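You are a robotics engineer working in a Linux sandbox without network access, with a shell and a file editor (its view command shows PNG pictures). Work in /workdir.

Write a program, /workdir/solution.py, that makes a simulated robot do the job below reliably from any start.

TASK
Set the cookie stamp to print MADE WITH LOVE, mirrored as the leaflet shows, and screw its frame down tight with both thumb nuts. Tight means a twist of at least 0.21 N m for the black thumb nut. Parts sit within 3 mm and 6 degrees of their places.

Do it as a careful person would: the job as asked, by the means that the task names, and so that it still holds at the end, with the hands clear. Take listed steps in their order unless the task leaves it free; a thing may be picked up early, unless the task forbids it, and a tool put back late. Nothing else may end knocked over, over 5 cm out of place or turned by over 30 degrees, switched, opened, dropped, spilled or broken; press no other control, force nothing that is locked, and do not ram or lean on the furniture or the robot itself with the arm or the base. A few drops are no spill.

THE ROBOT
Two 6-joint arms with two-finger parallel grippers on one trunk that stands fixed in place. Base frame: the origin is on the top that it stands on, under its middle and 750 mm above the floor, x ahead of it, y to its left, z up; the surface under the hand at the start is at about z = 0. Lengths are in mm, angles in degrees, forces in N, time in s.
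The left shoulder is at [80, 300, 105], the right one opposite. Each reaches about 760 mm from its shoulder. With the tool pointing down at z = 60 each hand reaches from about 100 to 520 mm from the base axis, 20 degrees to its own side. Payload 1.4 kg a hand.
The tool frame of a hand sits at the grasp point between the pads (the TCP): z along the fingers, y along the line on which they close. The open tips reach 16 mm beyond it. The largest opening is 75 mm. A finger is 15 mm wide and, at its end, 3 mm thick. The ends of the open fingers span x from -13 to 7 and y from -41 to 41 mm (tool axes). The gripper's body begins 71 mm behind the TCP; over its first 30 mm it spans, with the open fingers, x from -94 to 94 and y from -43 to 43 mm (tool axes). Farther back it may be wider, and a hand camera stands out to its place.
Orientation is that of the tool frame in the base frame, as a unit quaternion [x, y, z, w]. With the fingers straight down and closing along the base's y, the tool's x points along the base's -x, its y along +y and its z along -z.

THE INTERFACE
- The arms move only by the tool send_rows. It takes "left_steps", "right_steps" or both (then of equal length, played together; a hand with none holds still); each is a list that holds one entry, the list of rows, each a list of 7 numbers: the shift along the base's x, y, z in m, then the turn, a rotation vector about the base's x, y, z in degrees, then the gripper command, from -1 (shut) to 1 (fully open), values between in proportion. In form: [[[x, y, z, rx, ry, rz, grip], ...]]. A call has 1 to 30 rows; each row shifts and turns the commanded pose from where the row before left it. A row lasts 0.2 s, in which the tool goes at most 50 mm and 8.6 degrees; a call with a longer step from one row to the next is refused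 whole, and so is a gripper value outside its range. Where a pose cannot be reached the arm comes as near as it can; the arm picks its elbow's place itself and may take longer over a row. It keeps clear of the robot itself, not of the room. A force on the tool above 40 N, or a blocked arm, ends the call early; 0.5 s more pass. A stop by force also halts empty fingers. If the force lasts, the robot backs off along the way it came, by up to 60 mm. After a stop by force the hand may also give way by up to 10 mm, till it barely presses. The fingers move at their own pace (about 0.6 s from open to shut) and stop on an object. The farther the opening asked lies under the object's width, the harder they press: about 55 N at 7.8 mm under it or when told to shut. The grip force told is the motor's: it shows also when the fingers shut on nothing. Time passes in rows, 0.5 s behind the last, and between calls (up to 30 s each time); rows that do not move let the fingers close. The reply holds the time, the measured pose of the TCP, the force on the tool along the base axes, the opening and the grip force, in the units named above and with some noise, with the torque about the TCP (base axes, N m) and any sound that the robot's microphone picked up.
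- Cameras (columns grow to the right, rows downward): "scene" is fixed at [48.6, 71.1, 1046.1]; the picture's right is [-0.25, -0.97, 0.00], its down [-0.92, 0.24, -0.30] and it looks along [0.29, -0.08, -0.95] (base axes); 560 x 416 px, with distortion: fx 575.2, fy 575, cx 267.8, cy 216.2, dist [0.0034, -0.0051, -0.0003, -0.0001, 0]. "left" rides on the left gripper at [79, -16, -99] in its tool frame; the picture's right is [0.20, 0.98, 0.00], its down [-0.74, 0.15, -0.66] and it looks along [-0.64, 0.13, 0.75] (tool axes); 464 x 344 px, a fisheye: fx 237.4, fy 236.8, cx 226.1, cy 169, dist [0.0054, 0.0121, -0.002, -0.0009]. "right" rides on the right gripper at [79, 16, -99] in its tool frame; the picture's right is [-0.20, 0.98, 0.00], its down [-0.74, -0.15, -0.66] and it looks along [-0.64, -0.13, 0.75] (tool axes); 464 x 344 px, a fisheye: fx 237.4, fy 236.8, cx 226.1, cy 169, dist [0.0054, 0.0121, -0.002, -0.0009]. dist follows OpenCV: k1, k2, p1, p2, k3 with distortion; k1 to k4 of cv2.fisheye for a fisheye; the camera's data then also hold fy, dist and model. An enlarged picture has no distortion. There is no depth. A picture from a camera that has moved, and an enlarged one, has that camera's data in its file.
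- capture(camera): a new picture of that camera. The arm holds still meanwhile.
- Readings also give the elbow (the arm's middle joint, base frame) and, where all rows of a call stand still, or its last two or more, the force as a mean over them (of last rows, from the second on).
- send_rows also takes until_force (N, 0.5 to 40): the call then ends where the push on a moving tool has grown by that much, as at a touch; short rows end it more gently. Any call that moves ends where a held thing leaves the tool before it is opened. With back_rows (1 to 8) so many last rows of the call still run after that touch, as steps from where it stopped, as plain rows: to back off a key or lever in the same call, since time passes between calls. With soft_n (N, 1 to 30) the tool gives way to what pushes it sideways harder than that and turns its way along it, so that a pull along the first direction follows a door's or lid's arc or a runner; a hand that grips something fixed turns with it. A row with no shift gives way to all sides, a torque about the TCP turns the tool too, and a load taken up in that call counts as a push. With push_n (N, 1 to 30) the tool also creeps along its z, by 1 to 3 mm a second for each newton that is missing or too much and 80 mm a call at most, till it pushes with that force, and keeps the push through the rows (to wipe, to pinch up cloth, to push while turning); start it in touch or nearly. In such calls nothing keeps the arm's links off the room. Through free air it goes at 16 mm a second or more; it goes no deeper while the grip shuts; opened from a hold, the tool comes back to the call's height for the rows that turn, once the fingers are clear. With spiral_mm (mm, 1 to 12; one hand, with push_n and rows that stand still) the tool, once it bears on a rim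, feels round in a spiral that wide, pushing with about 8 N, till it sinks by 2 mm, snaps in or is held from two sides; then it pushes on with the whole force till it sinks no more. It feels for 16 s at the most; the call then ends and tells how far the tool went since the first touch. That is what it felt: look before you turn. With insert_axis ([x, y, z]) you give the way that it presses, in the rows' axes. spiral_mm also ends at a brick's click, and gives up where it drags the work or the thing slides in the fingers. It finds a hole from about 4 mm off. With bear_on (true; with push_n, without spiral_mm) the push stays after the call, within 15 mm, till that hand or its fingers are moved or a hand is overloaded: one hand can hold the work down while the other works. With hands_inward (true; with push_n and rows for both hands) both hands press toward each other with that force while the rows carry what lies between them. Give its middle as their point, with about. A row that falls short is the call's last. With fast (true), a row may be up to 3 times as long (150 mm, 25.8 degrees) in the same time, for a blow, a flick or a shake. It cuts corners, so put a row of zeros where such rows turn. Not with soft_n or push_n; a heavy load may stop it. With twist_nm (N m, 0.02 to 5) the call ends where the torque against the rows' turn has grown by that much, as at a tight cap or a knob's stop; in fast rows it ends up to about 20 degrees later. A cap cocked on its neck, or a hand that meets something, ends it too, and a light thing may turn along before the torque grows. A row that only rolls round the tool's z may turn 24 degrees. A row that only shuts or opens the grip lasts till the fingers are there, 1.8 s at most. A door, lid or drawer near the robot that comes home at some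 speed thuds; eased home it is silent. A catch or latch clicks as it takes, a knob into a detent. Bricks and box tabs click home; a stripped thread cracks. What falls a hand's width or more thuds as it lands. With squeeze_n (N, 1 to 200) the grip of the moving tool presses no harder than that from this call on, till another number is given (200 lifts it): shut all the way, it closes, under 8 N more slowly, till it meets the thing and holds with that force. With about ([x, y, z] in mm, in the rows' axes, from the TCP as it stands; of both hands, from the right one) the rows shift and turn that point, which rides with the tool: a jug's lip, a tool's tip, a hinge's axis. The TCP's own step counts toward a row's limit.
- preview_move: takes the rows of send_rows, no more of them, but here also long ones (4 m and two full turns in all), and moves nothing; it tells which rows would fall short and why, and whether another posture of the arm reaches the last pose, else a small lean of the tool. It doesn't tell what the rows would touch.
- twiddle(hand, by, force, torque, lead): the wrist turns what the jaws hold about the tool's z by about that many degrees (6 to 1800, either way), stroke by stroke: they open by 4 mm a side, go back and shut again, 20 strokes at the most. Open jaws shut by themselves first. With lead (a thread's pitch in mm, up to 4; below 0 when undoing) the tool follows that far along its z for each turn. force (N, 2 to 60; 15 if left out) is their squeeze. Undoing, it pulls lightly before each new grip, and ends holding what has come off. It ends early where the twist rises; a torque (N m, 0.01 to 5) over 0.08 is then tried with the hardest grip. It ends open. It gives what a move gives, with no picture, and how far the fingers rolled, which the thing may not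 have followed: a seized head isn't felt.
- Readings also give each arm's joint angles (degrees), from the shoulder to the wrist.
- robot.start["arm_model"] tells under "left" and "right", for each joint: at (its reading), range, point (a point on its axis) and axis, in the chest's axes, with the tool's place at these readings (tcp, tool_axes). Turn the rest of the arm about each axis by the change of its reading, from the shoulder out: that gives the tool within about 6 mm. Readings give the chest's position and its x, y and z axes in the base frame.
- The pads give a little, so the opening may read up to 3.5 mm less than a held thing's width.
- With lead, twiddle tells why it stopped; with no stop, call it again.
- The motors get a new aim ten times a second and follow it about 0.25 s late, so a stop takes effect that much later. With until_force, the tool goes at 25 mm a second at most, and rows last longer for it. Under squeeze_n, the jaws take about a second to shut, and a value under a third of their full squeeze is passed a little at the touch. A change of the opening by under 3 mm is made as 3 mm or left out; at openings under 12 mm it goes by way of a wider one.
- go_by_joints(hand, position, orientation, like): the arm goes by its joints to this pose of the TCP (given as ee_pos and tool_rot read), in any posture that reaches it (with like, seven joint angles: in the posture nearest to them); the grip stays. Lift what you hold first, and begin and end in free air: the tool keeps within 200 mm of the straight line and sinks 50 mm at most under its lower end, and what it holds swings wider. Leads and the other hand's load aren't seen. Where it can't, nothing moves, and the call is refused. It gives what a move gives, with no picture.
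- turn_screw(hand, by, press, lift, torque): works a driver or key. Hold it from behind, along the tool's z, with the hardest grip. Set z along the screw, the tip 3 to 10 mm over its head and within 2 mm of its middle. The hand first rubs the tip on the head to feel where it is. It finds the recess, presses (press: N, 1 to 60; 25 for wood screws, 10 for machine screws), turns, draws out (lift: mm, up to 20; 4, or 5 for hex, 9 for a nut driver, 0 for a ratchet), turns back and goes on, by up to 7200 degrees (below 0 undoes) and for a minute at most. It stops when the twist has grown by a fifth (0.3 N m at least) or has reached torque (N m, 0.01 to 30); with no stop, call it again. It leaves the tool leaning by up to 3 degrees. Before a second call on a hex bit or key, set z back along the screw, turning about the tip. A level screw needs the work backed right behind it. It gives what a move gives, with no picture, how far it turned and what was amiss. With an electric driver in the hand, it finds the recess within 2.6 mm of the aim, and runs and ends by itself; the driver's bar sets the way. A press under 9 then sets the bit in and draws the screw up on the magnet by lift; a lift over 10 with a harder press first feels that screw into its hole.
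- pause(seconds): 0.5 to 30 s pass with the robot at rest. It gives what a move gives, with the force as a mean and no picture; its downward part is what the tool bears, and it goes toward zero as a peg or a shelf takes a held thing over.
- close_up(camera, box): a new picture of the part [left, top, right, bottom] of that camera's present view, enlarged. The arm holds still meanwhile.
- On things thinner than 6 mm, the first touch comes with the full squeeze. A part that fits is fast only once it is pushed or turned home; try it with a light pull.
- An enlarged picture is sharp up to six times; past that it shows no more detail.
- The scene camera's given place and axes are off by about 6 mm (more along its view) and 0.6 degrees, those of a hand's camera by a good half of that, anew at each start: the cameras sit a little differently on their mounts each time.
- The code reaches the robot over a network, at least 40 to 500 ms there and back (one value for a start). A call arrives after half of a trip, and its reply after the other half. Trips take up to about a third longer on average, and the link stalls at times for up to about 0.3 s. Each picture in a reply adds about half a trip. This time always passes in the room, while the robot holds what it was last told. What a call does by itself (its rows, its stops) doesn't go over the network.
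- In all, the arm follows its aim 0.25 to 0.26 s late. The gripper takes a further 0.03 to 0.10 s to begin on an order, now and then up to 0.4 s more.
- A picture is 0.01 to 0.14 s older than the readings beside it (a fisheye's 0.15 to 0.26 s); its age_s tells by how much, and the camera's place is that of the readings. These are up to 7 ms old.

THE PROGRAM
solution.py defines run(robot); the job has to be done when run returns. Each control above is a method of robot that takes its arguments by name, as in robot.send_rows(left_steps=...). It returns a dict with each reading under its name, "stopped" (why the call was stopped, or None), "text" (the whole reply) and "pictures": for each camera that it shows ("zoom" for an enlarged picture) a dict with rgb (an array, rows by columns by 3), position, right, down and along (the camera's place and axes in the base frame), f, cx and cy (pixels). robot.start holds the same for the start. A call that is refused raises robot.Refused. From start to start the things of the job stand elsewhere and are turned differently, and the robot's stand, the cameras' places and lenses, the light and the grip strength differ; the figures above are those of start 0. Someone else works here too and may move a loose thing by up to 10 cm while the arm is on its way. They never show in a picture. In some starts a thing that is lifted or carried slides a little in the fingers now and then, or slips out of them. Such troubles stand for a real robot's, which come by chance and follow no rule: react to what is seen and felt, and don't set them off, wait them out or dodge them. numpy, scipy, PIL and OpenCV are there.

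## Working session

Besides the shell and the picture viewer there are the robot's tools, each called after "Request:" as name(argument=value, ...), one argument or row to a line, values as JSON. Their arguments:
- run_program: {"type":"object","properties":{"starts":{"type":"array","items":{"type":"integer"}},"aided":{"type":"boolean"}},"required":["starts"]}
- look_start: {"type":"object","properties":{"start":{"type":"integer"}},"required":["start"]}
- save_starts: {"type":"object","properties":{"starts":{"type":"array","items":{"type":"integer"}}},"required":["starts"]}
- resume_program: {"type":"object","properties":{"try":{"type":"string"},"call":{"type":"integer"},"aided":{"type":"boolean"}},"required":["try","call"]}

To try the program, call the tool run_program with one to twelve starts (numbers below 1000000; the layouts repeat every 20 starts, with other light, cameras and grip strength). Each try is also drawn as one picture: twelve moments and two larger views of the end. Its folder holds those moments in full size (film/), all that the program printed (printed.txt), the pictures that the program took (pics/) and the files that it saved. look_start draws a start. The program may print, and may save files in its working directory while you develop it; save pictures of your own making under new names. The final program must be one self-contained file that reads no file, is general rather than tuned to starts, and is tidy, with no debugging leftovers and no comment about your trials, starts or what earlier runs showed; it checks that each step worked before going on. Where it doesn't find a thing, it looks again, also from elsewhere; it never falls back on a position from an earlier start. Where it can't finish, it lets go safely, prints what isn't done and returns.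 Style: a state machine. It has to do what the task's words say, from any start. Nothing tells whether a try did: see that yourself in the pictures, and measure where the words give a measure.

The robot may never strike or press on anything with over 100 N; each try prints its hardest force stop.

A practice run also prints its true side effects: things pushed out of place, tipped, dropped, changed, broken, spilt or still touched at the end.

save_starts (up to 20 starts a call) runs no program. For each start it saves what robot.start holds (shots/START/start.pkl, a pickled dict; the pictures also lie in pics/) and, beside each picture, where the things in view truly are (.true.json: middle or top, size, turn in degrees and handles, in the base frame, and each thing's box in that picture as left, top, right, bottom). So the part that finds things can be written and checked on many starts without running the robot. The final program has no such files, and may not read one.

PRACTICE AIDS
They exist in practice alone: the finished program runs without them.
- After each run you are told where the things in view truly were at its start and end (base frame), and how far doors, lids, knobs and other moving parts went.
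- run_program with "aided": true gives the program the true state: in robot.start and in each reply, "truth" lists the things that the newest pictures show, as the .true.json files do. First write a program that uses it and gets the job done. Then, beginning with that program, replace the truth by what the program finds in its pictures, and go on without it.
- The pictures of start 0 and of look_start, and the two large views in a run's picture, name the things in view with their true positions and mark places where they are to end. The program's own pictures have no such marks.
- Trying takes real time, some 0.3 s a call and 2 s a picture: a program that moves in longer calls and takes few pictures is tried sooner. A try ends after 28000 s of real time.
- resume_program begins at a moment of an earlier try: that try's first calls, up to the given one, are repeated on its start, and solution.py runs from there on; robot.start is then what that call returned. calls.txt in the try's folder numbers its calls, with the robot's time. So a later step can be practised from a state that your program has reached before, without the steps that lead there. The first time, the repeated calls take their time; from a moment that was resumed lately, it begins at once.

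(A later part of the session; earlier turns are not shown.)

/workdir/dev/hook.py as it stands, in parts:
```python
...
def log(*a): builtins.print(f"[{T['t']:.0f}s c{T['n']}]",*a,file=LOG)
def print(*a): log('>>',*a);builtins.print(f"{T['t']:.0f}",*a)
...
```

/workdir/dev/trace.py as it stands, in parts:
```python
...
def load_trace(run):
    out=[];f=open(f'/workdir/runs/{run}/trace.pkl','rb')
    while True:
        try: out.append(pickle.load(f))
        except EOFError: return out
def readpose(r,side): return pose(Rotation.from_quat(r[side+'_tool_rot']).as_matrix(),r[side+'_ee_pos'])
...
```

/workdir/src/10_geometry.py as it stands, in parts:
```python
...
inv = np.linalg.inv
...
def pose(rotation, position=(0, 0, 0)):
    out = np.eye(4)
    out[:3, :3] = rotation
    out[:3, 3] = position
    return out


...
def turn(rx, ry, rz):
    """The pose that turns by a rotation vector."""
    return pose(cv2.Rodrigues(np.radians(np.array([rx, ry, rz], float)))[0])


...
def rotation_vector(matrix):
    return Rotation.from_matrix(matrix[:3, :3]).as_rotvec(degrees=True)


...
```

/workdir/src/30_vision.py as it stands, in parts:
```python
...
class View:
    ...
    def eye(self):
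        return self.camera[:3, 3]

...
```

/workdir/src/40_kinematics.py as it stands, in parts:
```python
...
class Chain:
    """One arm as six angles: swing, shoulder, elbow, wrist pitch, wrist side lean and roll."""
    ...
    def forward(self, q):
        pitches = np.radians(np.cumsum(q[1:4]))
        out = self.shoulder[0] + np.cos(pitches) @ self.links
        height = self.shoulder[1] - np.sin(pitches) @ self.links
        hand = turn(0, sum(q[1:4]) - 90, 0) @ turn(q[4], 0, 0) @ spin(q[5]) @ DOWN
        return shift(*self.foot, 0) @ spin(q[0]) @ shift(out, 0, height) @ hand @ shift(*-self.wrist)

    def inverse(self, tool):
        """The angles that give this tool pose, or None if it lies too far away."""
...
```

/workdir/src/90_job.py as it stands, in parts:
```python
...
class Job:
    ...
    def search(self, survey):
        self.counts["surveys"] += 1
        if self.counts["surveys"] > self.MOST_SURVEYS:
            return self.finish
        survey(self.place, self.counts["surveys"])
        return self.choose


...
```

Request:
run_program(
  starts=[1,3,5,9,6,18],
)

```text
start 1: the program ran to its end; ended at 6472 s after 2847 calls; force stops 1, the hardest at 40 N; side effects: none; picture: runs/016_start1/film.png
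truly, at the start (base frame, mm): cookie stamp block middle [271.0, -105.0, 22.0], turned 53.0 degrees; letter m tile middle [448.0, 258.0, 12.0], turned -1.0 degrees; letter a tile middle [353.0, 252.0, 16.0], turned 94.0 degrees; letter d tile middle [445.0, 160.0, 12.0], turned 101.0 degrees; letter e tile middle [388.0, 127.0, 16.0], turned -179.0 degrees; letter m tile middle [246.0, 182.0, 12.0], turned 16.0 degrees; letter i tile middle [247.0, 325.0, 12.0], turned -124.0 degrees; letter t tile middle [328.0, 203.0, 16.0], turned 98.0 degrees; letter h tile middle [379.0, 182.0, 16.0], turned 34.0 degrees; letter l tile middle [277.0, 87.0, 16.0], turned 56.0 degrees; letter o tile middle [308.0, 335.0, 12.0], turned 1.0 degrees; letter v tile middle [342.0, 162.0, 16.0], turned 93.0 degrees; letter e tile middle [279.0, 147.0, 16.0], turned -70.0 degrees; fluted stamp frame middle [382.0, -383.0, 21.0], turned -96.0 degrees; black thumb nut middle [280.0, -307.0, 18.0], turned 65.0 degrees; black thumb nut middle [267.0, -485.0, 18.0], turned -56.0 degrees
truly, at the end (base frame, mm): cookie stamp block middle [263.0, -100.0, 22.0], turned 46.0 degrees; letter m tile middle [265.0, -147.0, 31.0], turned -135.0 degrees; letter a tile middle [280.0, -132.0, 31.0], turned -134.0 degrees; letter d tile middle [295.0, -116.0, 31.0], turned -135.0 degrees; letter e tile middle [262.0, -54.0, 31.0], turned -134.0 degrees; letter m tile middle [241.0, -124.0, 31.0], turned 46.0 degrees; letter i tile middle [256.0, -108.0, 31.0], turned 46.0 degrees; letter t tile middle [271.0, -93.0, 31.0], turned -134.0 degrees; letter h tile middle [286.0, -77.0, 31.0], turned -134.0 degrees; letter l tile middle [217.0, -100.0, 31.0], turned -134.0 degrees; letter o tile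 middle [232.0, -84.0, 31.0], turned 46.0 degrees; letter v tile middle [247.0, -69.0, 31.0], turned -134.0 degrees; letter e tile middle [310.0, -101.0, 31.0], turned -134.0 degrees; fluted stamp frame middle [263.0, -101.0, 39.0], turned -135.0 degrees; black thumb nut middle [168.0, -31.0, 12.0], turned -30.0 degrees; black thumb nut middle [328.0, -35.0, 38.0], turned 101.0 degrees
275 Setback: no camera gets a view of [ 101. -355.   14.].
469 Setback: the tile E does not go in.
539 The tile E is on the block.
583 The tile D is on the block.
688 The tile A is on the block.
791 Setback: the tile M does not sit right.
846 Setback: the tile M does not sit right.
942 Setback: the tile M does not sit right.
1001 Setback: the tile M does not sit right.
1056 Setback: the tile M does not sit right.
1160 Setback: the tile M does not sit right.
1247 The tile M is on the block.
1320 The tile H is on the block.
1385 The tile T is on the block.
1439 The tile I is on the block.
1555 Setback: the tile M does not go in.
1602 The tile M is on the block.
1731 Setback: the tile E does not go in.
1802 The tile E is on the block.
1854 The tile V is on the block.
1953 The tile O is on the block.
2012 The tile L is on the block.
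2112 The tile E is on the block.
2190 Setback: the frame does not sit right.
2261 The frame is on the block.
2282 Setback: the thumb nut needs another grasp.
2395 The thumb nut is on the block.
2834 Setback: the fingers do not get around the thumb nut.
2891 Setback: the left arm stopped in row 1 (left hand): the force on the tool passed its limit at 40 N (the readings are from after the stop).
2977 The thumb nut is tight.
6472 Not done: a thumb nut.

start 3: the program crashed; ended at 1748 s after 824 calls; force stops 0; side effects: none; picture: runs/016_start3/film.png
truly, at the start (base frame, mm): cookie stamp block middle [256.0, -96.0, 22.0], turned -177.0 degrees; letter m tile middle [445.0, 222.0, 16.0], turned 44.0 degrees; letter a tile middle [442.0, 186.0, 16.0], turned 11.0 degrees; letter d tile middle [330.0, 148.0, 16.0], turned 54.0 degrees; letter e tile middle [258.0, 166.0, 16.0], turned -133.0 degrees; letter m tile middle [420.0, 136.0, 16.0], turned -26.0 degrees; letter i tile middle [265.0, 326.0, 12.0], turned 140.0 degrees; letter t tile middle [318.0, 209.0, 16.0], turned -40.0 degrees; letter h tile middle [426.0, 271.0, 16.0], turned 84.0 degrees; letter l tile middle [249.0, 271.0, 16.0], turned 160.0 degrees; letter o tile middle [360.0, 197.0, 16.0], turned 165.0 degrees; letter v tile middle [242.0, 39.0, 12.0], turned 84.0 degrees; letter e tile middle [247.0, 181.0, 16.0], turned 49.0 degrees; fluted stamp frame middle [379.0, -353.0, 21.0], turned -87.0 degrees; black thumb nut middle [301.0, -424.0, 18.0], turned 92.0 degrees; black thumb nut middle [272.0, -264.0, 18.0], turned -179.0 degrees
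truly, at the end (base frame, mm): cookie stamp block middle [256.0, -96.0, 22.0], turned -177.0 degrees; letter m tile middle [445.0, 222.0, 16.0], turned 44.0 degrees; letter a tile middle [248.0, -131.0, 31.0], turned -177.0 degrees; letter d tile middle [269.0, -130.0, 31.0], turned -176.0 degrees; letter e tile middle [291.0, -128.0, 31.0], turned -176.0 degrees; letter m tile middle [226.0, -132.0, 31.0], turned -177.0 degrees; letter i tile middle [246.0, -97.0, 36.0], turned -177.0 degrees; letter t tile middle [267.0, -96.0, 31.0], turned -177.0 degrees; letter h tile middle [289.0, -94.0, 31.0], turned -176.0 degrees; letter l tile middle [249.0, 271.0, 16.0], turned 160.0 degrees; letter o tile middle [360.0, 197.0, 16.0], turned 165.0 degrees; letter v tile middle [242.0, 39.0, 12.0], turned 84.0 degrees; letter e tile middle [246.0, 182.0, 16.0], turned 47.0 degrees; fluted stamp frame middle [379.0, -353.0, 21.0], turned -87.0 degrees; black thumb nut middle [301.0, -424.0, 18.0], turned 92.0 degrees; black thumb nut middle [272.0, -264.0, 18.0], turned -179.0 degrees
358 The tile E is on the block.
528 Setback: the tile D does not go in.
620 Setback: the tile D does not go in.
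724 The tile D is on the block.
739 Setback: something lies where the table was free.
924 Setback: the tile A does not go in.
1001 Setback: the tile A does not go in.
1183 Setback: the tile A does not go in.
1229 The tile A is on the block.
1332 The tile M is on the block.
1390 The tile H is on the block.
1508 The tile T is on the block.
1631 Setback: the tile I does not go in.
1699 Setback: the tile I does not sit right.
1747 Setback: the tile I needs another grasp.
Traceback (most recent call last):
  File "solution.py", line 2159, in run
    try: MAIN[0](Tap(robot))
         ~~~~~~~^^^^^^^^^^^^
  File "solution.py", line 2077, in run
    Job(robot).run()
    ~~~~~~~~~~~~~~^^
  File "solution.py", line 1871, in run
    state = state()
  File "solution.py", line 1946, in choose_tile
    return self.take_on(errands + [(tile, []) for tile in in_the_way]) or self.search_tiles
           ~~~~~~~~~~~~^^^^^^^^^^^^^^^^^^^^^^^^^^^^^^^^^^^^^^^^^^^^^^^
  File "solution.py", line 1972, in take_on
    cost, arm, grasp = self.planner().pick()
                       ~~~~~~~~~~~~~~~~~~~^^
  File "solution.py", line 2092, in w
    r=f(*a,**k);after(r,*a,**k);return r
                ~~~~~^^^^^^^^^^
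  File "solution.py", line 2119, in <lambda>
    wrapf(Planner,'pick',lambda r,p:log('PICK',p.thing.shape.name,p.start[:3,3],round(r[0]),r[1] and r[1].side,r[2] and (r[2].width,(p.start@r[2].tool)[:3,2].round(2).tolist()),f'cpu {time.process_time():.0f}'))
                                                                                ~~~~~^^^^^^
OverflowError: cannot convert float infinity to integer

start 5: the program ran to its end; ended at 5347 s after 2435 calls; force stops 0; side effects: none; picture: runs/016_start5/film.png
truly, at the start (base frame, mm): cookie stamp block middle [331.0, -14.0, 22.0], turned -49.0 degrees; letter m tile middle [340.0, 371.0, 16.0], turned -33.0 degrees; letter a tile middle [383.0, 288.0, 16.0], turned -49.0 degrees; letter d tile middle [275.0, 262.0, 9.0], turned -167.0 degrees; letter e tile middle [391.0, 177.0, 16.0], turned 177.0 degrees; letter m tile middle [345.0, 285.0, 16.0], turned -90.0 degrees; letter i tile middle [495.0, 233.0, 12.0], turned -106.0 degrees; letter t tile middle [338.0, 225.0, 16.0], turned -146.0 degrees; letter h tile middle [404.0, 138.0, 12.0], turned 11.0 degrees; letter l tile middle [453.0, 298.0, 16.0], turned -10.0 degrees; letter o tile middle [409.0, 243.0, 16.0], turned 26.0 degrees; letter v tile middle [345.0, 187.0, 16.0], turned -90.0 degrees; letter e tile middle [356.0, 330.0, 16.0], turned -144.0 degrees; fluted stamp frame middle [436.0, -329.0, 21.0], turned -180.0 degrees; black thumb nut middle [403.0, -215.0, 18.0], turned 162.0 degrees; black thumb nut middle [292.0, -281.0, 18.0], turned 169.0 degrees
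truly, at the end (base frame, mm): cookie stamp block middle [326.0, -12.0, 22.0], turned -55.0 degrees; letter m tile middle [344.0, -39.0, 31.0], turned 125.0 degrees; letter a tile middle [360.0, -2.0, 31.0], turned -55.0 degrees; letter d tile middle [347.0, 16.0, 31.0], turned -55.0 degrees; letter e tile middle [335.0, 34.0, 31.0], turned -55.0 degrees; letter m tile middle [372.0, -19.0, 31.0], turned -55.0 degrees; letter i tile middle [332.0, -22.0, 31.0], turned 125.0 degrees; letter t tile middle [320.0, -4.0, 31.0], turned -55.0 degrees; letter h tile middle [307.0, 14.0, 31.0], turned -55.0 degrees; letter l tile middle [317.0, -58.0, 31.0], turned -55.0 degrees; letter o tile middle [304.0, -40.0, 31.0], turned -55.0 degrees; letter v tile middle [292.0, -23.0, 31.0], turned -55.0 degrees; letter e tile middle [280.0, -5.0, 31.0], turned -55.0 degrees; fluted stamp frame middle [326.0, -12.0, 39.0], turned 125.0 degrees; black thumb nut middle [273.0, 63.0, 38.0], turned 2.0 degrees; black thumb nut middle [379.0, -88.0, 38.0], turned 61.0 degrees
315 The tile E is on the block.
417 Setback: the tile A does not go in.
522 Setback: the tile A does not go in.
654 Setback: the tile A does not go in.
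698 The tile A is on the block.
747 The tile M is on the block.
1688 The tile D is on the block.
1742 The tile H is on the block.
1870 Setback: the tile T does not go in.
1980 The tile T is on the block.
2085 The tile M is on the block.
2302 The tile I is on the block.
2391 The tile E is on the block.
2428 The tile V is on the block.
2479 The tile O is on the block.
2561 Setback: the tile L does not go in.
2628 The tile L is on the block.
2730 The frame is on the block.
2825 Setback: the thumb nut needs another grasp.
3008 Setback: the thumb nut needs another grasp.
3075 Setback: the thumb nut is not where it was put.
3267 Setback: the thumb nut is not where it was put.
3454 Setback: the thumb nut is not where it was put.
3570 Setback: the block is not where it was.
3616 The thumb nut is on the block.
3899 Setback: the right arm stopped in row 20 (right hand): the held thing left the tool.
3991 Setback: the fingers do not get around the thumb nut.
4080 The thumb nut is tight.
4193 Setback: the thumb nut does not go in.
4300 Setback: the thumb nut does not go in.
4425 Setback: the thumb nut does not go in.
4524 Setback: the thumb nut does not go in.
4628 The thumb nut is on the block.
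4956 The thumb nut is tight.
4992 Setback: the frame is not seen in the fingers.
4997 Setback: the right arm stopped in row 9 (right hand): the held thing left the tool.
4998 The frame has slipped out of the fingers.
5347 Not done: the frame.

start 9: the program did not end by itself; ended at 9708 s after 3654 calls; force stops 0; side effects: none; picture: runs/016_start9/film.png
truly, at the start (base frame, mm): cookie stamp block middle [291.0, -64.0, 22.0], turned -155.0 degrees; letter m tile middle [447.0, 363.0, 12.0], turned 119.0 degrees; letter a tile middle [287.0, 247.0, 16.0], turned 85.0 degrees; letter d tile middle [296.0, 316.0, 16.0], turned -100.0 degrees; letter e tile middle [259.0, 383.0, 12.0], turned -58.0 degrees; letter m tile middle [243.0, 178.0, 12.0], turned -1.0 degrees; letter i tile middle [242.0, 144.0, 12.0], turned -82.0 degrees; letter t tile middle [382.0, 192.0, 16.0], turned -113.0 degrees; letter h tile middle [353.0, 297.0, 16.0], turned -31.0 degrees; letter l tile middle [448.0, 181.0, 12.0], turned -1.0 degrees; letter o tile middle [402.0, 232.0, 16.0], turned -113.0 degrees; letter v tile middle [369.0, 85.0, 12.0], turned -96.0 degrees; letter e tile middle [249.0, 94.0, 12.0], turned -139.0 degrees; fluted stamp frame middle [389.0, -313.0, 21.0], turned -88.0 degrees; black thumb nut middle [271.0, -194.0, 12.0], turned 2.0 degrees; black thumb nut middle [270.0, -397.0, 18.0], turned 33.0 degrees
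truly, at the end (base frame, mm): cookie stamp block middle [287.0, -66.0, 22.0], turned -155.0 degrees; letter m tile middle [272.0, -110.0, 31.0], turned -155.0 degrees; letter a tile middle [292.0, -101.0, 31.0], turned -155.0 degrees; letter d tile middle [311.0, -92.0, 31.0], turned -155.0 degrees; letter e tile middle [331.0, -84.0, 31.0], turned -155.0 degrees; letter m tile middle [258.0, -80.0, 31.0], turned 25.0 degrees; letter i tile middle [278.0, -71.0, 31.0], turned 25.0 degrees; letter t tile middle [297.0, -62.0, 31.0], turned -155.0 degrees; letter h tile middle [317.0, -53.0, 31.0], turned 25.0 degrees; letter l tile middle [244.0, -49.0, 31.0], turned -155.0 degrees; letter o tile middle [264.0, -40.0, 31.0], turned -155.0 degrees; letter v tile middle [283.0, -31.0, 31.0], turned -155.0 degrees; letter e tile middle [303.0, -22.0, 31.0], turned -155.0 degrees; fluted stamp frame middle [287.0, -67.0, 39.0], turned 25.0 degrees; black thumb nut middle [271.0, -194.0, 12.0], turned 2.0 degrees; black thumb nut middle [370.0, -28.0, 39.0], turned 24.0 degrees
342 Setback: no camera gets a view of [ 104. -334.   14.].
469 The tile E is on the block.
532 The tile D is on the block.
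640 The tile A is on the block.
734 The tile M is on the block.
804 The tile H is on the block.
860 The tile T is on the block.
902 The tile I is on the block.
1131 The tile M is on the block.
1197 The tile E is on the block.
1248 The tile V is on the block.
1307 The tile O is on the block.
1371 The tile L is on the block.
1502 The frame is on the block.
1526 Setback: the thumb nut needs another grasp.
1618 Setback: the thumb nut is not where it was.
1779 Setback: the thumb nut needs another grasp.
2160 The thumb nut is on the block.
2867 Setback: the thumb nut does not get tight.
3619 Setback: the thumb nut does not get tight.
4306 Setback: the thumb nut does not get tight.
4981 Setback: the thumb nut does not get tight.
5652 Setback: the thumb nut does not get tight.
6327 Setback: the thumb nut does not get tight.
7031 Setback: the thumb nut does not get tight.
7720 Setback: the thumb nut does not get tight.
8384 Setback: the thumb nut does not get tight.
9140 Setback: the thumb nut does not get tight.

start 6: the program crashed; ended at 3696 s after 1944 calls; force stops 0; side effects: none; picture: runs/016_start6/film.png
truly, at the start (base frame, mm): cookie stamp block middle [423.0, -56.0, 22.0], turned -99.0 degrees; letter m tile middle [338.0, 324.0, 16.0], turned -154.0 degrees; letter a tile middle [293.0, 297.0, 12.0], turned -135.0 degrees; letter d tile middle [523.0, 242.0, 8.0], turned 94.0 degrees; letter e tile middle [496.0, 349.0, 12.0], turned -131.0 degrees; letter m tile middle [455.0, 316.0, 16.0], turned -88.0 degrees; letter i tile middle [395.0, 235.0, 16.0], turned -90.0 degrees; letter t tile middle [432.0, 253.0, 16.0], turned 82.0 degrees; letter h tile middle [380.0, 196.0, 16.0], turned -78.0 degrees; letter l tile middle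 [490.0, 93.0, 12.0], turned -107.0 degrees; letter o tile middle [334.0, 153.0, 16.0], turned -142.0 degrees; letter v tile middle [334.0, 194.0, 16.0], turned -113.0 degrees; letter e tile middle [363.0, 384.0, 12.0], turned 88.0 degrees; fluted stamp frame middle [499.0, -344.0, 21.0], turned -3.0 degrees; black thumb nut middle [327.0, -231.0, 18.0], turned -10.0 degrees; black thumb nut middle [294.0, -319.0, 12.0], turned -51.0 degrees
truly, at the end (base frame, mm): cookie stamp block middle [423.0, -57.0, 22.0], turned -99.0 degrees; letter m tile middle [452.0, -94.0, 31.0], turned -99.0 degrees; letter a tile middle [455.0, -73.0, 31.0], turned -99.0 degrees; letter d tile middle [458.0, -51.0, 31.0], turned -99.0 degrees; letter e tile middle [395.0, -20.0, 31.0], turned -99.0 degrees; letter m tile middle [418.0, -89.0, 31.0], turned 81.0 degrees; letter i tile middle [422.0, -68.0, 31.0], turned -99.0 degrees; letter t tile middle [425.0, -46.0, 31.0], turned -99.0 degrees; letter h tile middle [428.0, -22.0, 34.0], turned -99.0 degrees; letter l tile middle [384.0, -83.0, 31.0], turned -99.0 degrees; letter o tile middle [388.0, -62.0, 31.0], turned -99.0 degrees; letter v tile middle [391.0, -41.0, 31.0], turned -99.0 degrees; letter e tile middle [462.0, -30.0, 31.0], turned -99.0 degrees; fluted stamp frame middle [499.0, -344.0, 21.0], turned -3.0 degrees; black thumb nut middle [327.0, -231.0, 18.0], turned -10.0 degrees; black thumb nut middle [294.0, -319.0, 12.0], turned -51.0 degrees
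476 Setback: the tile E does not go in.
545 Setback: the tile E does not go in.
697 Setback: the tile E does not go in.
784 Setback: the tile E could not be lined up.
906 The tile E is on the block.
1004 The tile A is on the block.
1154 The tile M is on the block.
1426 Setback: the tile D is not seen in the fingers.
1561 The tile D is on the block.
1675 Setback: the tile H does not go in.
1738 The tile H is on the block.
1919 Setback: the tile T does not go in.
1953 The tile T is on the block.
2067 Setback: the tile I does not go in.
2165 Setback: the tile I does not go in.
2285 The tile I is on the block.
2401 The tile M is on the block.
2564 The tile E is on the block.
2678 The tile V is on the block.
2766 The tile O is on the block.
2865 Setback: the tile L does not sit right.
3013 Setback: the tile L does not go in.
3103 Setback: the tile L does not go in.
3181 Setback: the tile L does not sit right.
3281 The tile L is on the block.
3416 The tile H is on the block.
3578 Setback: the tile T could not be lined up.
3659 The tile T is on the block.
3695 Setback: the tile H needs another grasp.
Traceback (most recent call last):
  File "solution.py", line 2159, in run
    try: MAIN[0](Tap(robot))
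         ~~~~~~~^^^^^^^^^^^^
  File "solution.py", line 2077, in run
    Job(robot).run()
    ~~~~~~~~~~~~~~^^
  File "solution.py", line 1871, in run
    state = state()
  File "solution.py", line 1946, in choose_tile
    return self.take_on(errands + [(tile, []) for tile in in_the_way]) or self.search_tiles
           ~~~~~~~~~~~~^^^^^^^^^^^^^^^^^^^^^^^^^^^^^^^^^^^^^^^^^^^^^^^
  File "solution.py", line 1972, in take_on
    cost, arm, grasp = self.planner().pick()
                       ~~~~~~~~~~~~~~~~~~~^^
  File "solution.py", line 2092, in w
    r=f(*a,**k);after(r,*a,**k);return r
                ~~~~~^^^^^^^^^^
  File "solution.py", line 2119, in <lambda>
    wrapf(Planner,'pick',lambda r,p:log('PICK',p.thing.shape.name,p.start[:3,3],round(r[0]),r[1] and r[1].side,r[2] and (r[2].width,(p.start@r[2].tool)[:3,2].round(2).tolist()),f'cpu {time.process_time():.0f}'))
                                                                                ~~~~~^^^^^^
OverflowError: cannot convert float infinity to integer

start 18: the program crashed; ended at 503 s after 283 calls; force stops 0; side effects: none; picture: runs/016_start18/film.png
truly, at the start (base frame, mm): cookie stamp block middle [351.0, -44.0, 22.0], turned 13.0 degrees; letter m tile middle [415.0, 243.0, 16.0], turned 44.0 degrees; letter a tile middle [394.0, 300.0, 16.0], turned -159.0 degrees; letter d tile middle [436.0, 176.0, 16.0], turned -64.0 degrees; letter e tile middle [324.0, 337.0, 16.0], turned 139.0 degrees; letter m tile middle [493.0, 365.0, 12.0], turned 10.0 degrees; letter i tile middle [509.0, 225.0, 9.0], turned 3.0 degrees; letter t tile middle [394.0, 175.0, 16.0], turned -44.0 degrees; letter h tile middle [292.0, 109.0, 12.0], turned 129.0 degrees; letter l tile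 middle [389.0, 86.0, 12.0], turned 34.0 degrees; letter o tile middle [323.0, 167.0, 16.0], turned -145.0 degrees; letter v tile middle [294.0, 222.0, 12.0], turned 66.0 degrees; letter e tile middle [392.0, 383.0, 12.0], turned 160.0 degrees; fluted stamp frame middle [503.0, -357.0, 20.0], turned 168.0 degrees; black thumb nut middle [313.0, -273.0, 18.0], turned 40.0 degrees; black thumb nut middle [298.0, -214.0, 13.0], turned -81.0 degrees
truly, at the end (base frame, mm): cookie stamp block middle [351.0, -44.0, 22.0], turned 13.0 degrees; letter m tile middle [415.0, 243.0, 16.0], turned 44.0 degrees; letter a tile middle [348.0, -80.0, 31.0], turned -167.0 degrees; letter d tile middle [370.0, -75.0, 31.0], turned -167.0 degrees; letter e tile middle [390.0, -70.0, 31.0], turned -167.0 degrees; letter m tile middle [493.0, 365.0, 12.0], turned 10.0 degrees; letter i tile middle [509.0, 225.0, 9.0], turned 3.0 degrees; letter t tile middle [394.0, 175.0, 16.0], turned -44.0 degrees; letter h tile middle [292.0, 109.0, 12.0], turned 129.0 degrees; letter o tile middle [323.0, 167.0, 16.0], turned -145.0 degrees; letter v tile middle [294.0, 222.0, 12.0], turned 66.0 degrees; letter e tile middle [392.0, 383.0, 12.0], turned 160.0 degrees; fluted stamp frame middle [503.0, -357.0, 20.0], turned 168.0 degrees; black thumb nut middle [313.0, -273.0, 18.0], turned 40.0 degrees; black thumb nut middle [298.0, -214.0, 13.0], turned -81.0 degrees; stamp parts board middle [397.0, -321.0, 5.0], turned -95.0 degrees
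358 The tile E is on the block.
445 The tile D is on the block.
503 The tile A is on the block.
Traceback (most recent call last):
  File "solution.py", line 2159, in run
    try: MAIN[0](Tap(robot))
         ~~~~~~~^^^^^^^^^^^^
  File "solution.py", line 2077, in run
    Job(robot).run()
    ~~~~~~~~~~~~~~^^
  File "solution.py", line 1871, in run
    state = state()
  File "solution.py", line 1946, in choose_tile
    return self.take_on(errands + [(tile, []) for tile in in_the_way]) or self.search_tiles
           ~~~~~~~~~~~~^^^^^^^^^^^^^^^^^^^^^^^^^^^^^^^^^^^^^^^^^^^^^^^
  File "solution.py", line 1972, in take_on
    cost, arm, grasp = self.planner().pick()
                       ~~~~~~~~~~~~~~~~~~~^^
  File "solution.py", line 2092, in w
    r=f(*a,**k);after(r,*a,**k);return r
                ~~~~~^^^^^^^^^^
  File "solution.py", line 2119, in <lambda>
    wrapf(Planner,'pick',lambda r,p:log('PICK',p.thing.shape.name,p.start[:3,3],round(r[0]),r[1] and r[1].side,r[2] and (r[2].width,(p.start@r[2].tool)[:3,2].round(2).tolist()),f'cpu {time.process_time():.0f}'))
                                                                                ~~~~~^^^^^^
OverflowError: cannot convert float infinity to integer
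```

```bash
cd /workdir
grep -n "touch_down\|lined up\|Setback\|RESULT\|PICK\|held vs" runs/016_start3/log.txt | cut -c1-150 | sed -n 1,75p
```

```text
50:[242s c100] PICK tile E [260.2 171.5   2.2] 40 left (17.8, [-0.01, 0.02, -1.0]) cpu 16
58:[272s c112]     held vs grasp [ 0.1 -0.1  0.1  0.6  0.1  0.1]
61:[290s c118]     touch_down above aim 4.1
65:[294s c121] PICK tile E [188.6  21.2   1.7] 10 right (13.7, [-0.0, -0.0, -1.0]) cpu 17
71:[320s c130]     held vs grasp [-0.3 -0.1  0.2 -0.3  0.7  0.3]
74:[329s c133]     held vs grasp [-0.1 -0.1  0.8  0.   0.   0.4]
78:[334s c136]     held vs grasp [-0.1 -0.   0.7  0.1  0.1  0.4]
82:[339s c139]     held vs grasp [-0.1 -0.1  0.8  0.1  0.1  0.4]
86:[344s c142]     held vs grasp [-0.1 -0.1  0.8  0.2  0.2  0.4]
90:[349s c145]     held vs grasp [-0.1 -0.1  0.8  0.1  0.1  0.4]
92:[349s c146]     lined up [-0.5  0.2  0.   0.   0.2 -0.4]
93:[354s c148]     touch_down above aim 0.6
98:[358s c152]   RESULT tile E [ 1.2  0.1  1.2  0.4 -0.1  0.1]
100:[358s c152] PICK tile D [332.5 152.9   2.5] 14 left (13.7, [-0.01, 0.02, -1.0]) cpu 18
107:[386s c162]     held vs grasp [ 0.2 -0.1  0.1  0.4  0.5  0.2]
110:[404s c166]     held vs grasp [-0.1  0.   0.5  0.5  0.9  0.4]
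113:[409s c169]     held vs grasp [-0.   0.   0.4  0.3  0.7  0.3]
116:[414s c172]     held vs grasp [ 0.  -0.   0.4  0.5  0.7  0.4]
119:[420s c175]     held vs grasp [-0.  -0.   0.4  0.5  0.8  0.6]
122:[425s c178]     held vs grasp [ 0.  -0.   0.4  0.5  0.8  0.5]
125:[430s c181]     held vs grasp [-0.  -0.   0.4  0.5  0.7  0.6]
127:[430s c182]     lined up [ 1.1  0.9  0.   0.2 -0.1 -0.2]
128:[435s c184]     touch_down above aim 6.9
131:[442s c187]     held vs grasp [-0.1  0.   0.5  0.5  0.8  0.6]
134:[447s c190]     held vs grasp [ 0.  -0.1  0.3  0.5  0.7  0.5]
136:[447s c191]     lined up [ 0.5  0.7  0.   0.2 -0.3  0.1]
137:[452s c193]     touch_down above aim 6.8
140:[459s c196]     held vs grasp [-0.1  0.   0.5  0.4  0.8  0.6]
143:[464s c199]     held vs grasp [-0.  -0.   0.4  0.5  0.8  0.6]
146:[469s c202]     held vs grasp [-0.2  0.   0.4  0.5  0.4  0.5]
149:[474s c205]     held vs grasp [-0.  -0.   0.4  0.5  0.7  0.5]
152:[480s c208]     held vs grasp [-0.  -0.   0.4  0.5  0.8  0.5]
155:[485s c211]     held vs grasp [ 0.1 -0.1  1.7  0.4 -0.2  0.3]
158:[490s c214]     held vs grasp [-0.1 -0.   2.2  0.4  0.   0.4]
160:[490s c215]     lined up [ 0.   0.7  0.   0.2 -0.1 -0.3]
161:[496s c217]     touch_down above aim 5.4
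164:[502s c220]     held vs grasp [-0.2  0.1  2.4  0.3  0.3  0.3]
167:[507s c223]     held vs grasp [-0.2 -0.   2.4  0.4  0.3  0.4]
170:[512s c226]     held vs grasp [-0.2  0.   2.4  0.4  0.2  0.3]
173:[518s c229]     held vs grasp [-0.2  0.   2.4  0.4  0.2  0.4]
176:[523s c232]     held vs grasp [-0.3  0.   2.5  0.4  0.2  0.4]
178:[523s c233]     lined up [ 0.8  0.8  0.   0.  -0.   0. ]
179:[528s c235]     touch_down above aim 7.0
180:[528s c235] >> Setback: the tile D does not go in.
186:[543s c241]     held vs grasp [-0.4  0.1  2.7  0.3  0.3  0.3]
189:[548s c244]     held vs grasp [-0.3  0.   2.5  0.3  0.2  0.2]
192:[553s c247]     held vs grasp [-0.3  0.   2.5  0.4  0.2  0.3]
195:[559s c250]     held vs grasp [-0.2  0.   2.4  0.4  0.3  0.3]
197:[559s c251]     lined up [-0.3 -0.1 -0.   0.1 -0.2  0.1]
198:[564s c253]     touch_down above aim 5.7
201:[570s c256]     held vs grasp [-0.4  0.   2.8  0.4  0.3  0.5]
204:[575s c259]     held vs grasp [-0.3  0.   2.5  0.4  0.3  0.4]
206:[575s c260]     lined up [-0.4  0.  -0.   0.2 -0.4  0.1]
207:[580s c262]     touch_down above aim 8.2
210:[587s c265]     held vs grasp [-0.4  0.   2.7  0.3  0.3  0.4]
213:[592s c268]     held vs grasp [-0.3  0.   2.6  0.4  0.3  0.4]
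215:[592s c269]     lined up [ 0.8 -0.2  0.   0.  -0.3 -0.2]
216:[598s c271]     touch_down above aim 6.6
219:[604s c274]     held vs grasp [-0.4  0.   2.8  0.3  0.3  0.5]
222:[609s c277]     held vs grasp [-0.4 -0.   2.7  0.4  0.2  0.4]
225:[614s c280]     held vs grasp [-0.3  0.   2.5  0.4  0.2  0.4]
227:[614s c281]     lined up [ 1.   0.5  0.  -0.  -0.  -0.2]
228:[620s c283]     touch_down above aim 7.6
229:[620s c283] >> Setback: the tile D does not go in.
233:[642s c291]     touch_down above aim 2.5
237:[646s c294] PICK tile D [188.1  22.5   0.3] 14 left (13.7, [-0.0, 0.01, -1.0]) cpu 22
243:[663s c302]     held vs grasp [ 0.4 -0.1 -0.8  0.5  0.1  0.1]
246:[676s c306]     held vs grasp [ 0.2 -0.1 -0.3  0.7  0.6  0.4]
249:[682s c309]     held vs grasp [ 0.3 -0.1 -0.5  0.8  0.4  0.4]
252:[687s c312]     held vs grasp [ 0.3 -0.1 -0.6  0.8  0.5  0.6]
255:[692s c315]     held vs grasp [ 0.4 -0.1 -0.6  0.8  0.5  0.5]
258:[697s c318]     held vs grasp [ 0.3 -0.1 -0.6  0.8  0.5  0.5]
260:[697s c319]     lined up [ 1.  -0.   0.   0.  -0.2 -0.3]
261:[703s c321]     touch_down above aim 7.5
264:[709s c324]     held vs grasp [ 0.2 -0.  -0.4  0.6  0.6  0.5]
```

```bash
cd /workdir && for k in 1 3 5 9 6 18; do echo $k $(stat -c '%y' runs/016_start$k/fits/1.pkl | cut -c12-19) $(stat -c '%y' runs/016_start$k/log.txt | cut -c12-19) $(tail -1 runs/016_start$k/log.txt | cut -c1-60) $(du -sh runs/016_start$k | cut -f1); done; df -h /workdir | tail -1; cd runs/016_start9; for f in $(ls state_*.pkl | sort -t_ -k2 -n); do echo -n "$f $(stat -c '%y' $f | cut -c12-19) | "; done
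```

```text
1 13:49:01 16:10:50 [6472s c2847] END cpu 449.251818243 855M
3 13:49:23 14:33:24 [1747s c824] END cpu 38.941687927 294M
5 13:49:24 15:56:20 [5347s c2435] END cpu 310.400809166 875M
9 13:49:01 21:35:29 [9707s c3653] fit#1089 block 0.92/286 [295.2 -63. 26.7 1.1G
6 13:49:03 15:14:12 [3695s c1944] END cpu 100.039886405 778M
18 13:49:00 14:02:48 [503s c283] END cpu 24.634573648 118M
/dev/vda        252G  7.4G   74G  10% /
state_168.pkl 13:58:52 | state_190.pkl 14:00:07 | state_223.pkl 14:01:52 | state_242.pkl 14:02:54 | state_271.pkl 14:04:14 | state_291.pkl 14:05:14 | state_312.pkl 14:06:15 | state_348.pkl 14:07:58 | state_378.pkl 14:09:17 | state_399.pkl 14:10:13 | state_429.pkl 14:11:32 | state_447.pkl 14:12:30 | state_512.pkl 14:15:32 | state_544.pkl 14:17:03 | state_569.pkl 14:18:16 | state_600.pkl 14:19:51 | state_628.pkl 14:21:07 | state_645.pkl 14:21:37 | state_705.pkl 14:24:24 | state_710.pkl 14:24:51 | state_734.pkl 14:26:16 | state_759.pkl 14:28:14 | state_781.pkl 14:30:01 | state_787.pkl 14:30:31 | state_807.pkl 14:31:59 | state_830.pkl 14:33:41 | state_852.pkl 14:35:22 | state_875.pkl 14:37:07 | state_898.pkl 14:38:45 | state_921.pkl 14:40:04 | state_1186.pkl 15:14:43 | state_1452.pkl 15:48:12 | state_1697.pkl 16:26:37 | state_1940.pkl 16:54:43 | state_2182.pkl 17:34:25 | state_2427.pkl 18:12:02 | state_2686.pkl 18:54:07 | state_2929.pkl 19:44:58 | state_3172.pkl 20:19:14 | state_3453.pkl 21:03:00 | 
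```

```bash
cd /workdir && cat > dev/a_ins.py <<'E'
import re,sys,glob,numpy as np
for run in sys.argv[1:]:
    out=[];side='';name='';lu=None;sett=0
    for l in open(f'/workdir/runs/{run}/log.txt'):
        if 'PICK' in l:
            m=re.search(r'PICK (.*?) \[.*\] \d+ (\w+) \((.*?), \[(.*?)\]',l)
            if m: name,side=m[1],m[2];out.append(f'\n{l.split("s")[0][1:]} {name[-5:]} {side[0]}:')
        if 'settle' in l: sett+=1
        if 'lined up' in l: lu=[float(x) for x in re.search(r'lined up \[(.*)\]',l)[1].split()]
        if 'touch_down' in l and lu:
            out.append(f'({lu[0]:.1f},{lu[1]:.1f}|{float(l.split()[-1]):.1f})');lu=None
    print(run,' '.join(o for i,o in enumerate(out) if not(o.startswith('\n') and (i+1==len(out) or out[i+1].startswith('\n')))))
E
python dev/a_ins.py 016_start3 016_start9 016_start6 | cut -c1-200
```

```text
016_start3 
294 ile E r: (-0.5,0.2|0.6) 
358 ile D l: (1.1,0.9|6.9) (0.5,0.7|6.8) (0.0,0.7|5.4) (0.8,0.8|7.0) (-0.3,-0.1|5.7) (-0.4,0.0|8.2) (0.8,-0.2|6.6) (1.0,0.5|7.6) 
646 ile D l: (1.0,-0.0|7.5) (0.0,0.7|3.6) 
783 ile A l: (-0.1,-0.1|7.5) (0.7,0.7|5.4) (0.0,0.2|6.3) (1.1,0.0|6.1) (-0.1,-0.5|5.5) (0.7,-0.6|6.7) (0.4,-0.3|7.5) (-0.4,-0.5|6.9) 
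1064 ile A l: (-0.4,-0.5|6.5) (0.5,0.1|5.5) (0.9,0.8|5.1) (0.5,-0.2|7.2) (-0.1,0.4|6.0) (0.3,-0.1|4.0) 
1229 ile M l: (0.7,-0.1|7.2) (-0.6,-0.2|5.2) (0.3,-0.7|3.5) 
1332 ile H l: (-0.1,0.2|4.4) 
1390 ile T l: (1.0,0.8|5.7) (0.3,0.7|7.0) (-0.3,-0.6|6.5) (0.2,0.5|5.0) 
1508 ile I l: (0.9,0.4|8.7) (0.5,0.8|6.7) (0.9,0.4|7.1) (0.8,-0.2|7.1) (0.6,0.4|6.4) (0.8,-0.2|6.7) (-0.5,0.2|4.4)
016_start9 
422 ile E l: (0.0,0.7|2.0) 
469 ile D l: (0.3,1.3|2.5) 
584 ile A l: (0.7,0.4|3.1) 
691 ile M l: (0.1,0.8|0.3) 
734 ile H l: (0.6,-0.2|6.9) (-0.0,-0.2|4.0) 
804 ile T l: (1.3,0.1|1.7) 
860 ile I l: (-0.1,0.1|4.8) 
1014 ile M l: (0.6,0.8|7.2) (-1.0,-0.7|6.9) (-0.3,-0.4|3.8) 
1131 ile E l: (0.8,0.2|1.4) 
1197 ile V l: (-0.0,0.4|0.5) 
1248 ile O l: (0.4,0.3|6.5) (0.0,-0.0|3.7) 
1307 ile L l: (-0.5,-0.3|3.4) 
1386 frame r: (-0.0,-1.1|8.3) (0.9,-0.6|1.1) 
2106 b nut l: (0.8,-0.5|4.1)Traceback (most recent call last):
  File "/workdir/dev/a_ins.py", line 9, in <module>
    if 'lined up' in l: lu=[float(x) for x in re.search(r'lined up \[(.*)\]',l)[1].split()]
                                              ~~~~~~~~~~~~~~~~~~~~~~~~~~~~~~~~~^^^
TypeError: 'NoneType' object is not subscriptable
```

```bash
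cd /workdir && cat > dev/a_ins2.py <<'E'
import sys; sys.path.insert(0,'/workdir/dev')
from trace import *
import re
run=sys.argv[1];tr=load_trace(run)
np.set_printoptions(precision=1)
lu=None;n=0
for l in open(f'/workdir/runs/{run}/log.txt'):
    if 'PICK' in l:
        m=re.search(r'PICK (.*?) \[.*\] \d+ (\w+) ',l)
        if m: name,side=m[1],m[2]
    if 'lined up [' in l: lu=np.array([float(x) for x in re.search(r'lined up \[(.*)\]',l)[1].split()])
    if 'touch_down' in l and lu is not None:
        c=int(re.search(r' c(\d+)\]',l)[1])
        i=c-1
        while tr[i][0]!='send_rows' or len(tr[i][1][side+'_steps'][0])<3: i-=1
        j=i-1
        while tr[j][0]!='send_rows': j-=1
        ch=Chain(tr[0][2],side)
        q0,q1=(ch.inverse(readpose(tr[k][2],side)) for k in (j,i))
        qq=q0.copy();qq[1]=q1[1]
        d=ch.forward(q1)[:3,3]-ch.forward(qq)[:3,3]
        print(c,name[-3:],side[0],lu[[0,1,3,4,5]],'h',l.split()[-1],'dq',q1-q0,'d',d,'F',np.array(tr[i][2][side+'_wrist_force'])-tr[j][2][side+'_wrist_force'],'q',q1.round().astype(int) if n%6==0 else '')
        lu=None;n+=1
        if n>=int(sys.argv[2]): break
E
python dev/a_ins2.py 016_start3 22; python dev/a_ins2.py 016_start9 14
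```

```text
148 e E r [-0.5  0.2  0.   0.2 -0.4] h 0.6 dq [-0.1  2.9 -0.1 -0.1 -0.   0. ] d [1.3 0.2 0.2] F [-1.2 -0.2  1.7] q [ 31 -74  91  76   1 -30]
184 e D l [ 1.1  0.9  0.2 -0.1 -0.2] h 6.9 dq [ 0.1  0.9 -0.   0.1  0.1 -0. ] d [1.  0.7 0.2] F [-3.2  9.7 -0.7] q 
193 e D l [ 0.5  0.7  0.2 -0.3  0.1] h 6.8 dq [0.1 0.5 0.2 0.  0.1 0.2] d [ 0.4  1.3 -0.7] F [-2.   1.6  0.2] q 
217 e D l [ 0.   0.7  0.2 -0.1 -0.3] h 5.4 dq [-0.1  1.2  0.3 -0.2  0.1  0.1] d [-0.3  0.4 -1.1] F [-2.3  1.6  0.9] q 
235 e D l [ 0.8  0.8  0.  -0.   0. ] h 7.0 dq [-0.1  1.1  0.2 -0.1  0.2 -0.1] d [-0.4 -0.1 -0.7] F [-0.5  2.9  1.7] q 
253 e D l [-0.3 -0.1  0.1 -0.2  0.1] h 5.7 dq [ 0.   0.9 -0.   0.1 -0.1 -0.1] d [0.1 0.1 0.1] F [-2.4  4.8  0.9] q 
262 e D l [-0.4  0.   0.2 -0.4  0.1] h 8.2 dq [-0.1  0.8 -0.2  0.2  0.1  0. ] d [-0.4  0.1  0.8] F [-1.   4.   0.6] q [ -68  -45   42   92   -3 -107]
271 e D l [ 0.8 -0.2  0.  -0.3 -0.2] h 6.6 dq [-0.   1.1  0.   0.   0.1  0. ] d [-0.2  0.3 -0.2] F [-2.4  6.5 -0.3] q 
283 e D l [ 1.   0.5 -0.  -0.  -0.2] h 7.6 dq [ 0.1  0.9 -0.1  0.1 -0.1 -0. ] d [0.7 0.4 0.3] F [-0.7  4.7  1.1] q 
321 e D l [ 1.  -0.   0.  -0.2 -0.3] h 7.5 dq [-0.1  0.6  0.3 -0.2  0.1  0. ] d [-0.2  0.2 -1.1] F [-1.1  4.   0.4] q 
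330 e D l [ 0.   0.7  0.1 -0.4  0.3] h 3.6 dq [0.  1.3 0.1 0.1 0.1 0.1] d [-0.1  1.  -0.4] F [-3.3  7.2 -1. ] q 
373 e A l [-0.1 -0.1 -0.5  0.  -0.6] h 7.5 dq [ 0.   0.9  0.  -0.   0.  -0.1] d [ 0.3  0.  -0.1] F [-1.5  5.1  0.3] q 
388 e A l [ 0.7  0.7  0.2 -0.3 -0.3] h 5.4 dq [-0.   1.5 -0.   0.   0.   0.2] d [-0.1  0.2  0. ] F [-0.6  0.8  1. ] q [ -69  -48   48   88   -6 -105]
412 e A l [ 0.   0.2  0.2 -0.1 -0.3] h 6.3 dq [-0.   0.9  0.  -0.   0.1 -0.1] d [-0.1 -0.1  0. ] F [0.4 1.3 1.4] q 
424 e A l [ 1.1  0.   0.1 -0.1  0.1] h 6.1 dq [ 0.1  0.9  0.1 -0.1 -0.1 -0. ] d [ 0.4  0.2 -0.6] F [-3.1  5.3 -1.8] q 
436 e A l [-0.1 -0.5  0.1  0.7  0.4] h 5.5 dq [-0.   0.8  0.  -0.1 -0.1  0.1] d [-0.3 -0.4 -0.2] F [-1.4  3.8 -0.1] q 
445 e A l [ 0.7 -0.6 -0.1 -0.4  0.1] h 6.7 dq [-0.   1.1 -0.1  0.   0.1 -0. ] d [ 0.1 -0.3  0.5] F [-1.4  1.1  1.9] q 
454 e A l [ 0.4 -0.3 -0.1 -0.2  0.2] h 7.5 dq [ 0.   1.3 -0.3  0.2  0.  -0.1] d [ 0.3 -0.2  1.2] F [0.9 0.4 0.8] q 
463 e A l [-0.4 -0.5  0.1 -0.4  0.1] h 6.9 dq [-0.   1.1 -0.1  0.1 -0.  -0. ] d [-0.2 -0.2  0.5] F [-0.5  2.5  2.1] q [ -69  -48   47   89   -5 -105]
509 e A l [-0.4 -0.5  0.1 -0.4  0.5] h 6.5 dq [ 0.   0.7  0.  -0.1 -0.1 -0. ] d [ 0.1 -0.3 -0.1] F [-4.1  6.   0.3] q 
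518 e A l [ 0.5  0.1  0.3 -0.4  0.1] h 5.5 dq [ 0.   1.3  0.3 -0.2  0.   0.1] d [ 0.4  0.4 -1.1] F [-1.7  2.8 -0.8] q 
536 e A l [ 0.9  0.8  0.5 -0.5 -0.2] h 5.1 dq [-0.1  1.1  0.2 -0.1  0.1  0.1] d [-0.4  0.3 -0.8] F [-1.8  3.4  2.5] q 
186 e E l [ 0.   0.7  0.2 -0.1 -0.2] h 2.0 dq [-0.   0.8 -0.1  0.   0.   0. ] d [-0.1 -0.4  0.4] F [-2.   2.7 -0.2] q [-57 -43  40  94  -6 -98]
219 e D l [ 0.3  1.3 -0.1  0.  -0.4] h 2.5 dq [ 0.   1.9 -0.3  0.4 -0.   0.2] d [-0.2  0.6  1.4] F [-2.7  4.5 -0.1] q 
267 e A l [ 0.7  0.4 -0.2 -0.2 -0.6] h 3.1 dq [-0.2  1.5 -0.   0.   0.1 -0. ] d [-0.7 -0.5  0.2] F [-3.   5.1 -0.8] q 
308 e M l [ 0.1  0.8  0.  -0.7  0.6] h 0.3 dq [-0.   1.7 -0.   0.   0.1  0.1] d [0.  0.2 0.1] F [-3.8  8.8 -2.5] q 
335 e H l [ 0.6 -0.2 -0.3  0.2  0.1] h 6.9 dq [ 0.   1.1 -0.1  0.1 -0.  -0.1] d [0.2 0.1 0.6] F [-4.1  3.4  1.1] q 
344 e H l [-0.  -0.2 -0.1  0.3  0.3] h 4.0 dq [ 0.1  0.8  0.4 -0.3 -0.  -0. ] d [ 0.4  0.8 -1.6] F [-4.2  4.8 -0.1] q 
374 e T l [ 1.3  0.1 -0.2 -0.3 -0.3] h 1.7 dq [-0.1  1.9  0.3 -0.4  0.2  0.1] d [ 0.1 -0.4 -1.1] F [-2.2  5.3 -0.6] q [-59 -54  59  85  -6 -95]
395 e I l [-0.1  0.1 -0.1 -0.6  0.1] h 4.8 dq [-0.1  1.   0.4 -0.3  0.1  0. ] d [-1.   0.1 -1.7] F [-2.5  5.1 -0.8] q 
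469 e M l [ 0.6  0.8  0.1  0.3 -0.2] h 7.2 dq [-0.1  0.9 -0.  -0.1  0.  -0. ] d [-0.5 -0.7  0.1] F [-1.2  3.2  0.7] q 
487 e M l [-1.  -0.7  0.1 -0.1 -0.5] h 6.9 dq [-0.1  1.1  0.3 -0.2  0.1  0. ] d [-0.3  0.5 -1.3] F [-1.1  3.6  2.1] q 
508 e M l [-0.3 -0.4 -0.  -0.  -0.1] h 3.8 dq [ 0.   1.5  0.1 -0.1  0.  -0.1] d [ 0.4  0.2 -0.3] F [0.2 2.6 1.5] q 
540 e E l [ 0.8  0.2  0.1 -0.5 -0.1] h 1.4 dq [ 0.1  2.1 -0.1  0.1  0.3 -0. ] d [1.4 0.7 0.4] F [-2.6  3.7  0.4] q 
565 e V l [-0.   0.4 -0.2 -0.3  0.2] h 0.5 dq [-0.   2.3  0.1 -0.3  0.1  0.1] d [ 0.4 -0.4 -0.5] F [-3.1  3.1 -0.2] q [-60 -61  72  80  -3 -94]
587 e O l [ 0.4  0.3 -0.   0.2 -0. ] h 6.5 dq [-0.2  0.9  0.1 -0.2  0.1  0. ] d [-0.6 -0.6 -0.4] F [-2.1  1.5  2.6] q 
```

```bash
cd /workdir && cat > dev/a_k.py <<'E'
import sys; sys.path.insert(0,'/workdir/dev')
from trace import *
def jac(ch,q):
    T=ch.forward(q);J=[]
    for i in range(6):
        d=np.eye(6)[i]*.01;U=ch.forward(q+d)
        J.append(np.r_[(U[:3,3]-T[:3,3])/1000,np.radians(rotation_vector(U@inv(T)))]/np.radians(.01))
    return np.array(J).T
for run in sys.argv[1:]:
  tr=load_trace(run)
  for side in('left','right'):
    ch=Chain(tr[0][2],side);C=ch.start_tool.copy();X=[];Y=[];ok=True
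    for n,k,r in tr[1:]:
        if side+'_steps' not in k: continue
        for row in k[side+'_steps'][0]: C=pose((turn(*row[3:6])@C)[:3,:3],C[:3,3]+1000*np.array(row[:3]))
        if r['stopped'] or 'out of reach' in r['text'] or 'push_n' in k: break
        a,q=ch.inverse(C),ch.inverse(readpose(r,side))
        if a is None: continue
        X.append(a-q);Y.append(jac(ch,q).T@np.r_[r[side+'_wrist_force'],r[side+'_ft_torque']])
    X,Y=np.array(X),np.array(Y)
    if len(X)<30: continue
    res=[]
    for j in range(6):
        p=np.polyfit(X[:,j],Y[:,j],1);res.append(f'{-p[0]:.2f}({p[1]:.2f},sd{np.std(Y[:,j]-np.polyval(p,X[:,j])):.2f})')
    print(run,side,len(X),*res)
E
python dev/a_k.py 016_start3 016_start9 016_start6 016_start5
```

```text
016_start3 left 400 0.36(0.01,sd0.23) -0.03(0.07,sd0.51) 1.07(-0.07,sd0.59) -0.88(0.04,sd0.59) 0.02(0.00,sd0.10) 0.08(0.00,sd0.12)
016_start3 right 48 0.11(0.02,sd0.15) 0.05(0.10,sd0.36) 0.92(0.04,sd0.37) -0.27(0.12,sd0.46) 0.05(0.01,sd0.12) 0.02(0.01,sd0.07)
016_start9 left 357 0.26(0.02,sd0.20) 0.09(-0.02,sd0.47) 0.85(-0.05,sd0.55) -0.41(0.05,sd0.52) 0.01(-0.00,sd0.11) 0.03(0.01,sd0.10)
016_start9 right 2105 0.01(0.04,sd0.25) -0.49(0.00,sd0.46) 1.27(-0.44,sd0.52) -1.09(-0.21,sd0.52) 0.12(-0.01,sd0.11) -0.12(0.06,sd0.08)
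016_start6 left 376 0.28(0.03,sd0.27) 0.02(-0.05,sd0.53) 0.84(-0.14,sd0.63) -0.59(-0.00,sd0.62) 0.06(-0.00,sd0.11) 0.07(0.01,sd0.11)
016_start6 right 675 0.41(-0.01,sd0.23) 0.20(-0.11,sd0.52) 0.88(-0.16,sd0.54) -0.44(-0.05,sd0.52) 0.03(0.01,sd0.10) 0.03(0.01,sd0.08)
016_start5 left 933 0.34(-0.01,sd0.21) 0.14(-0.07,sd0.46) 0.79(-0.09,sd0.53) -0.20(-0.01,sd0.49) 0.03(0.01,sd0.11) 0.04(0.00,sd0.08)
016_start5 right 315 0.24(-0.01,sd0.23) 0.02(-0.03,sd0.49) 1.02(-0.21,sd0.51) -0.54(-0.18,sd0.53) 0.06(-0.00,sd0.12) -0.03(0.00,sd0.10)
```

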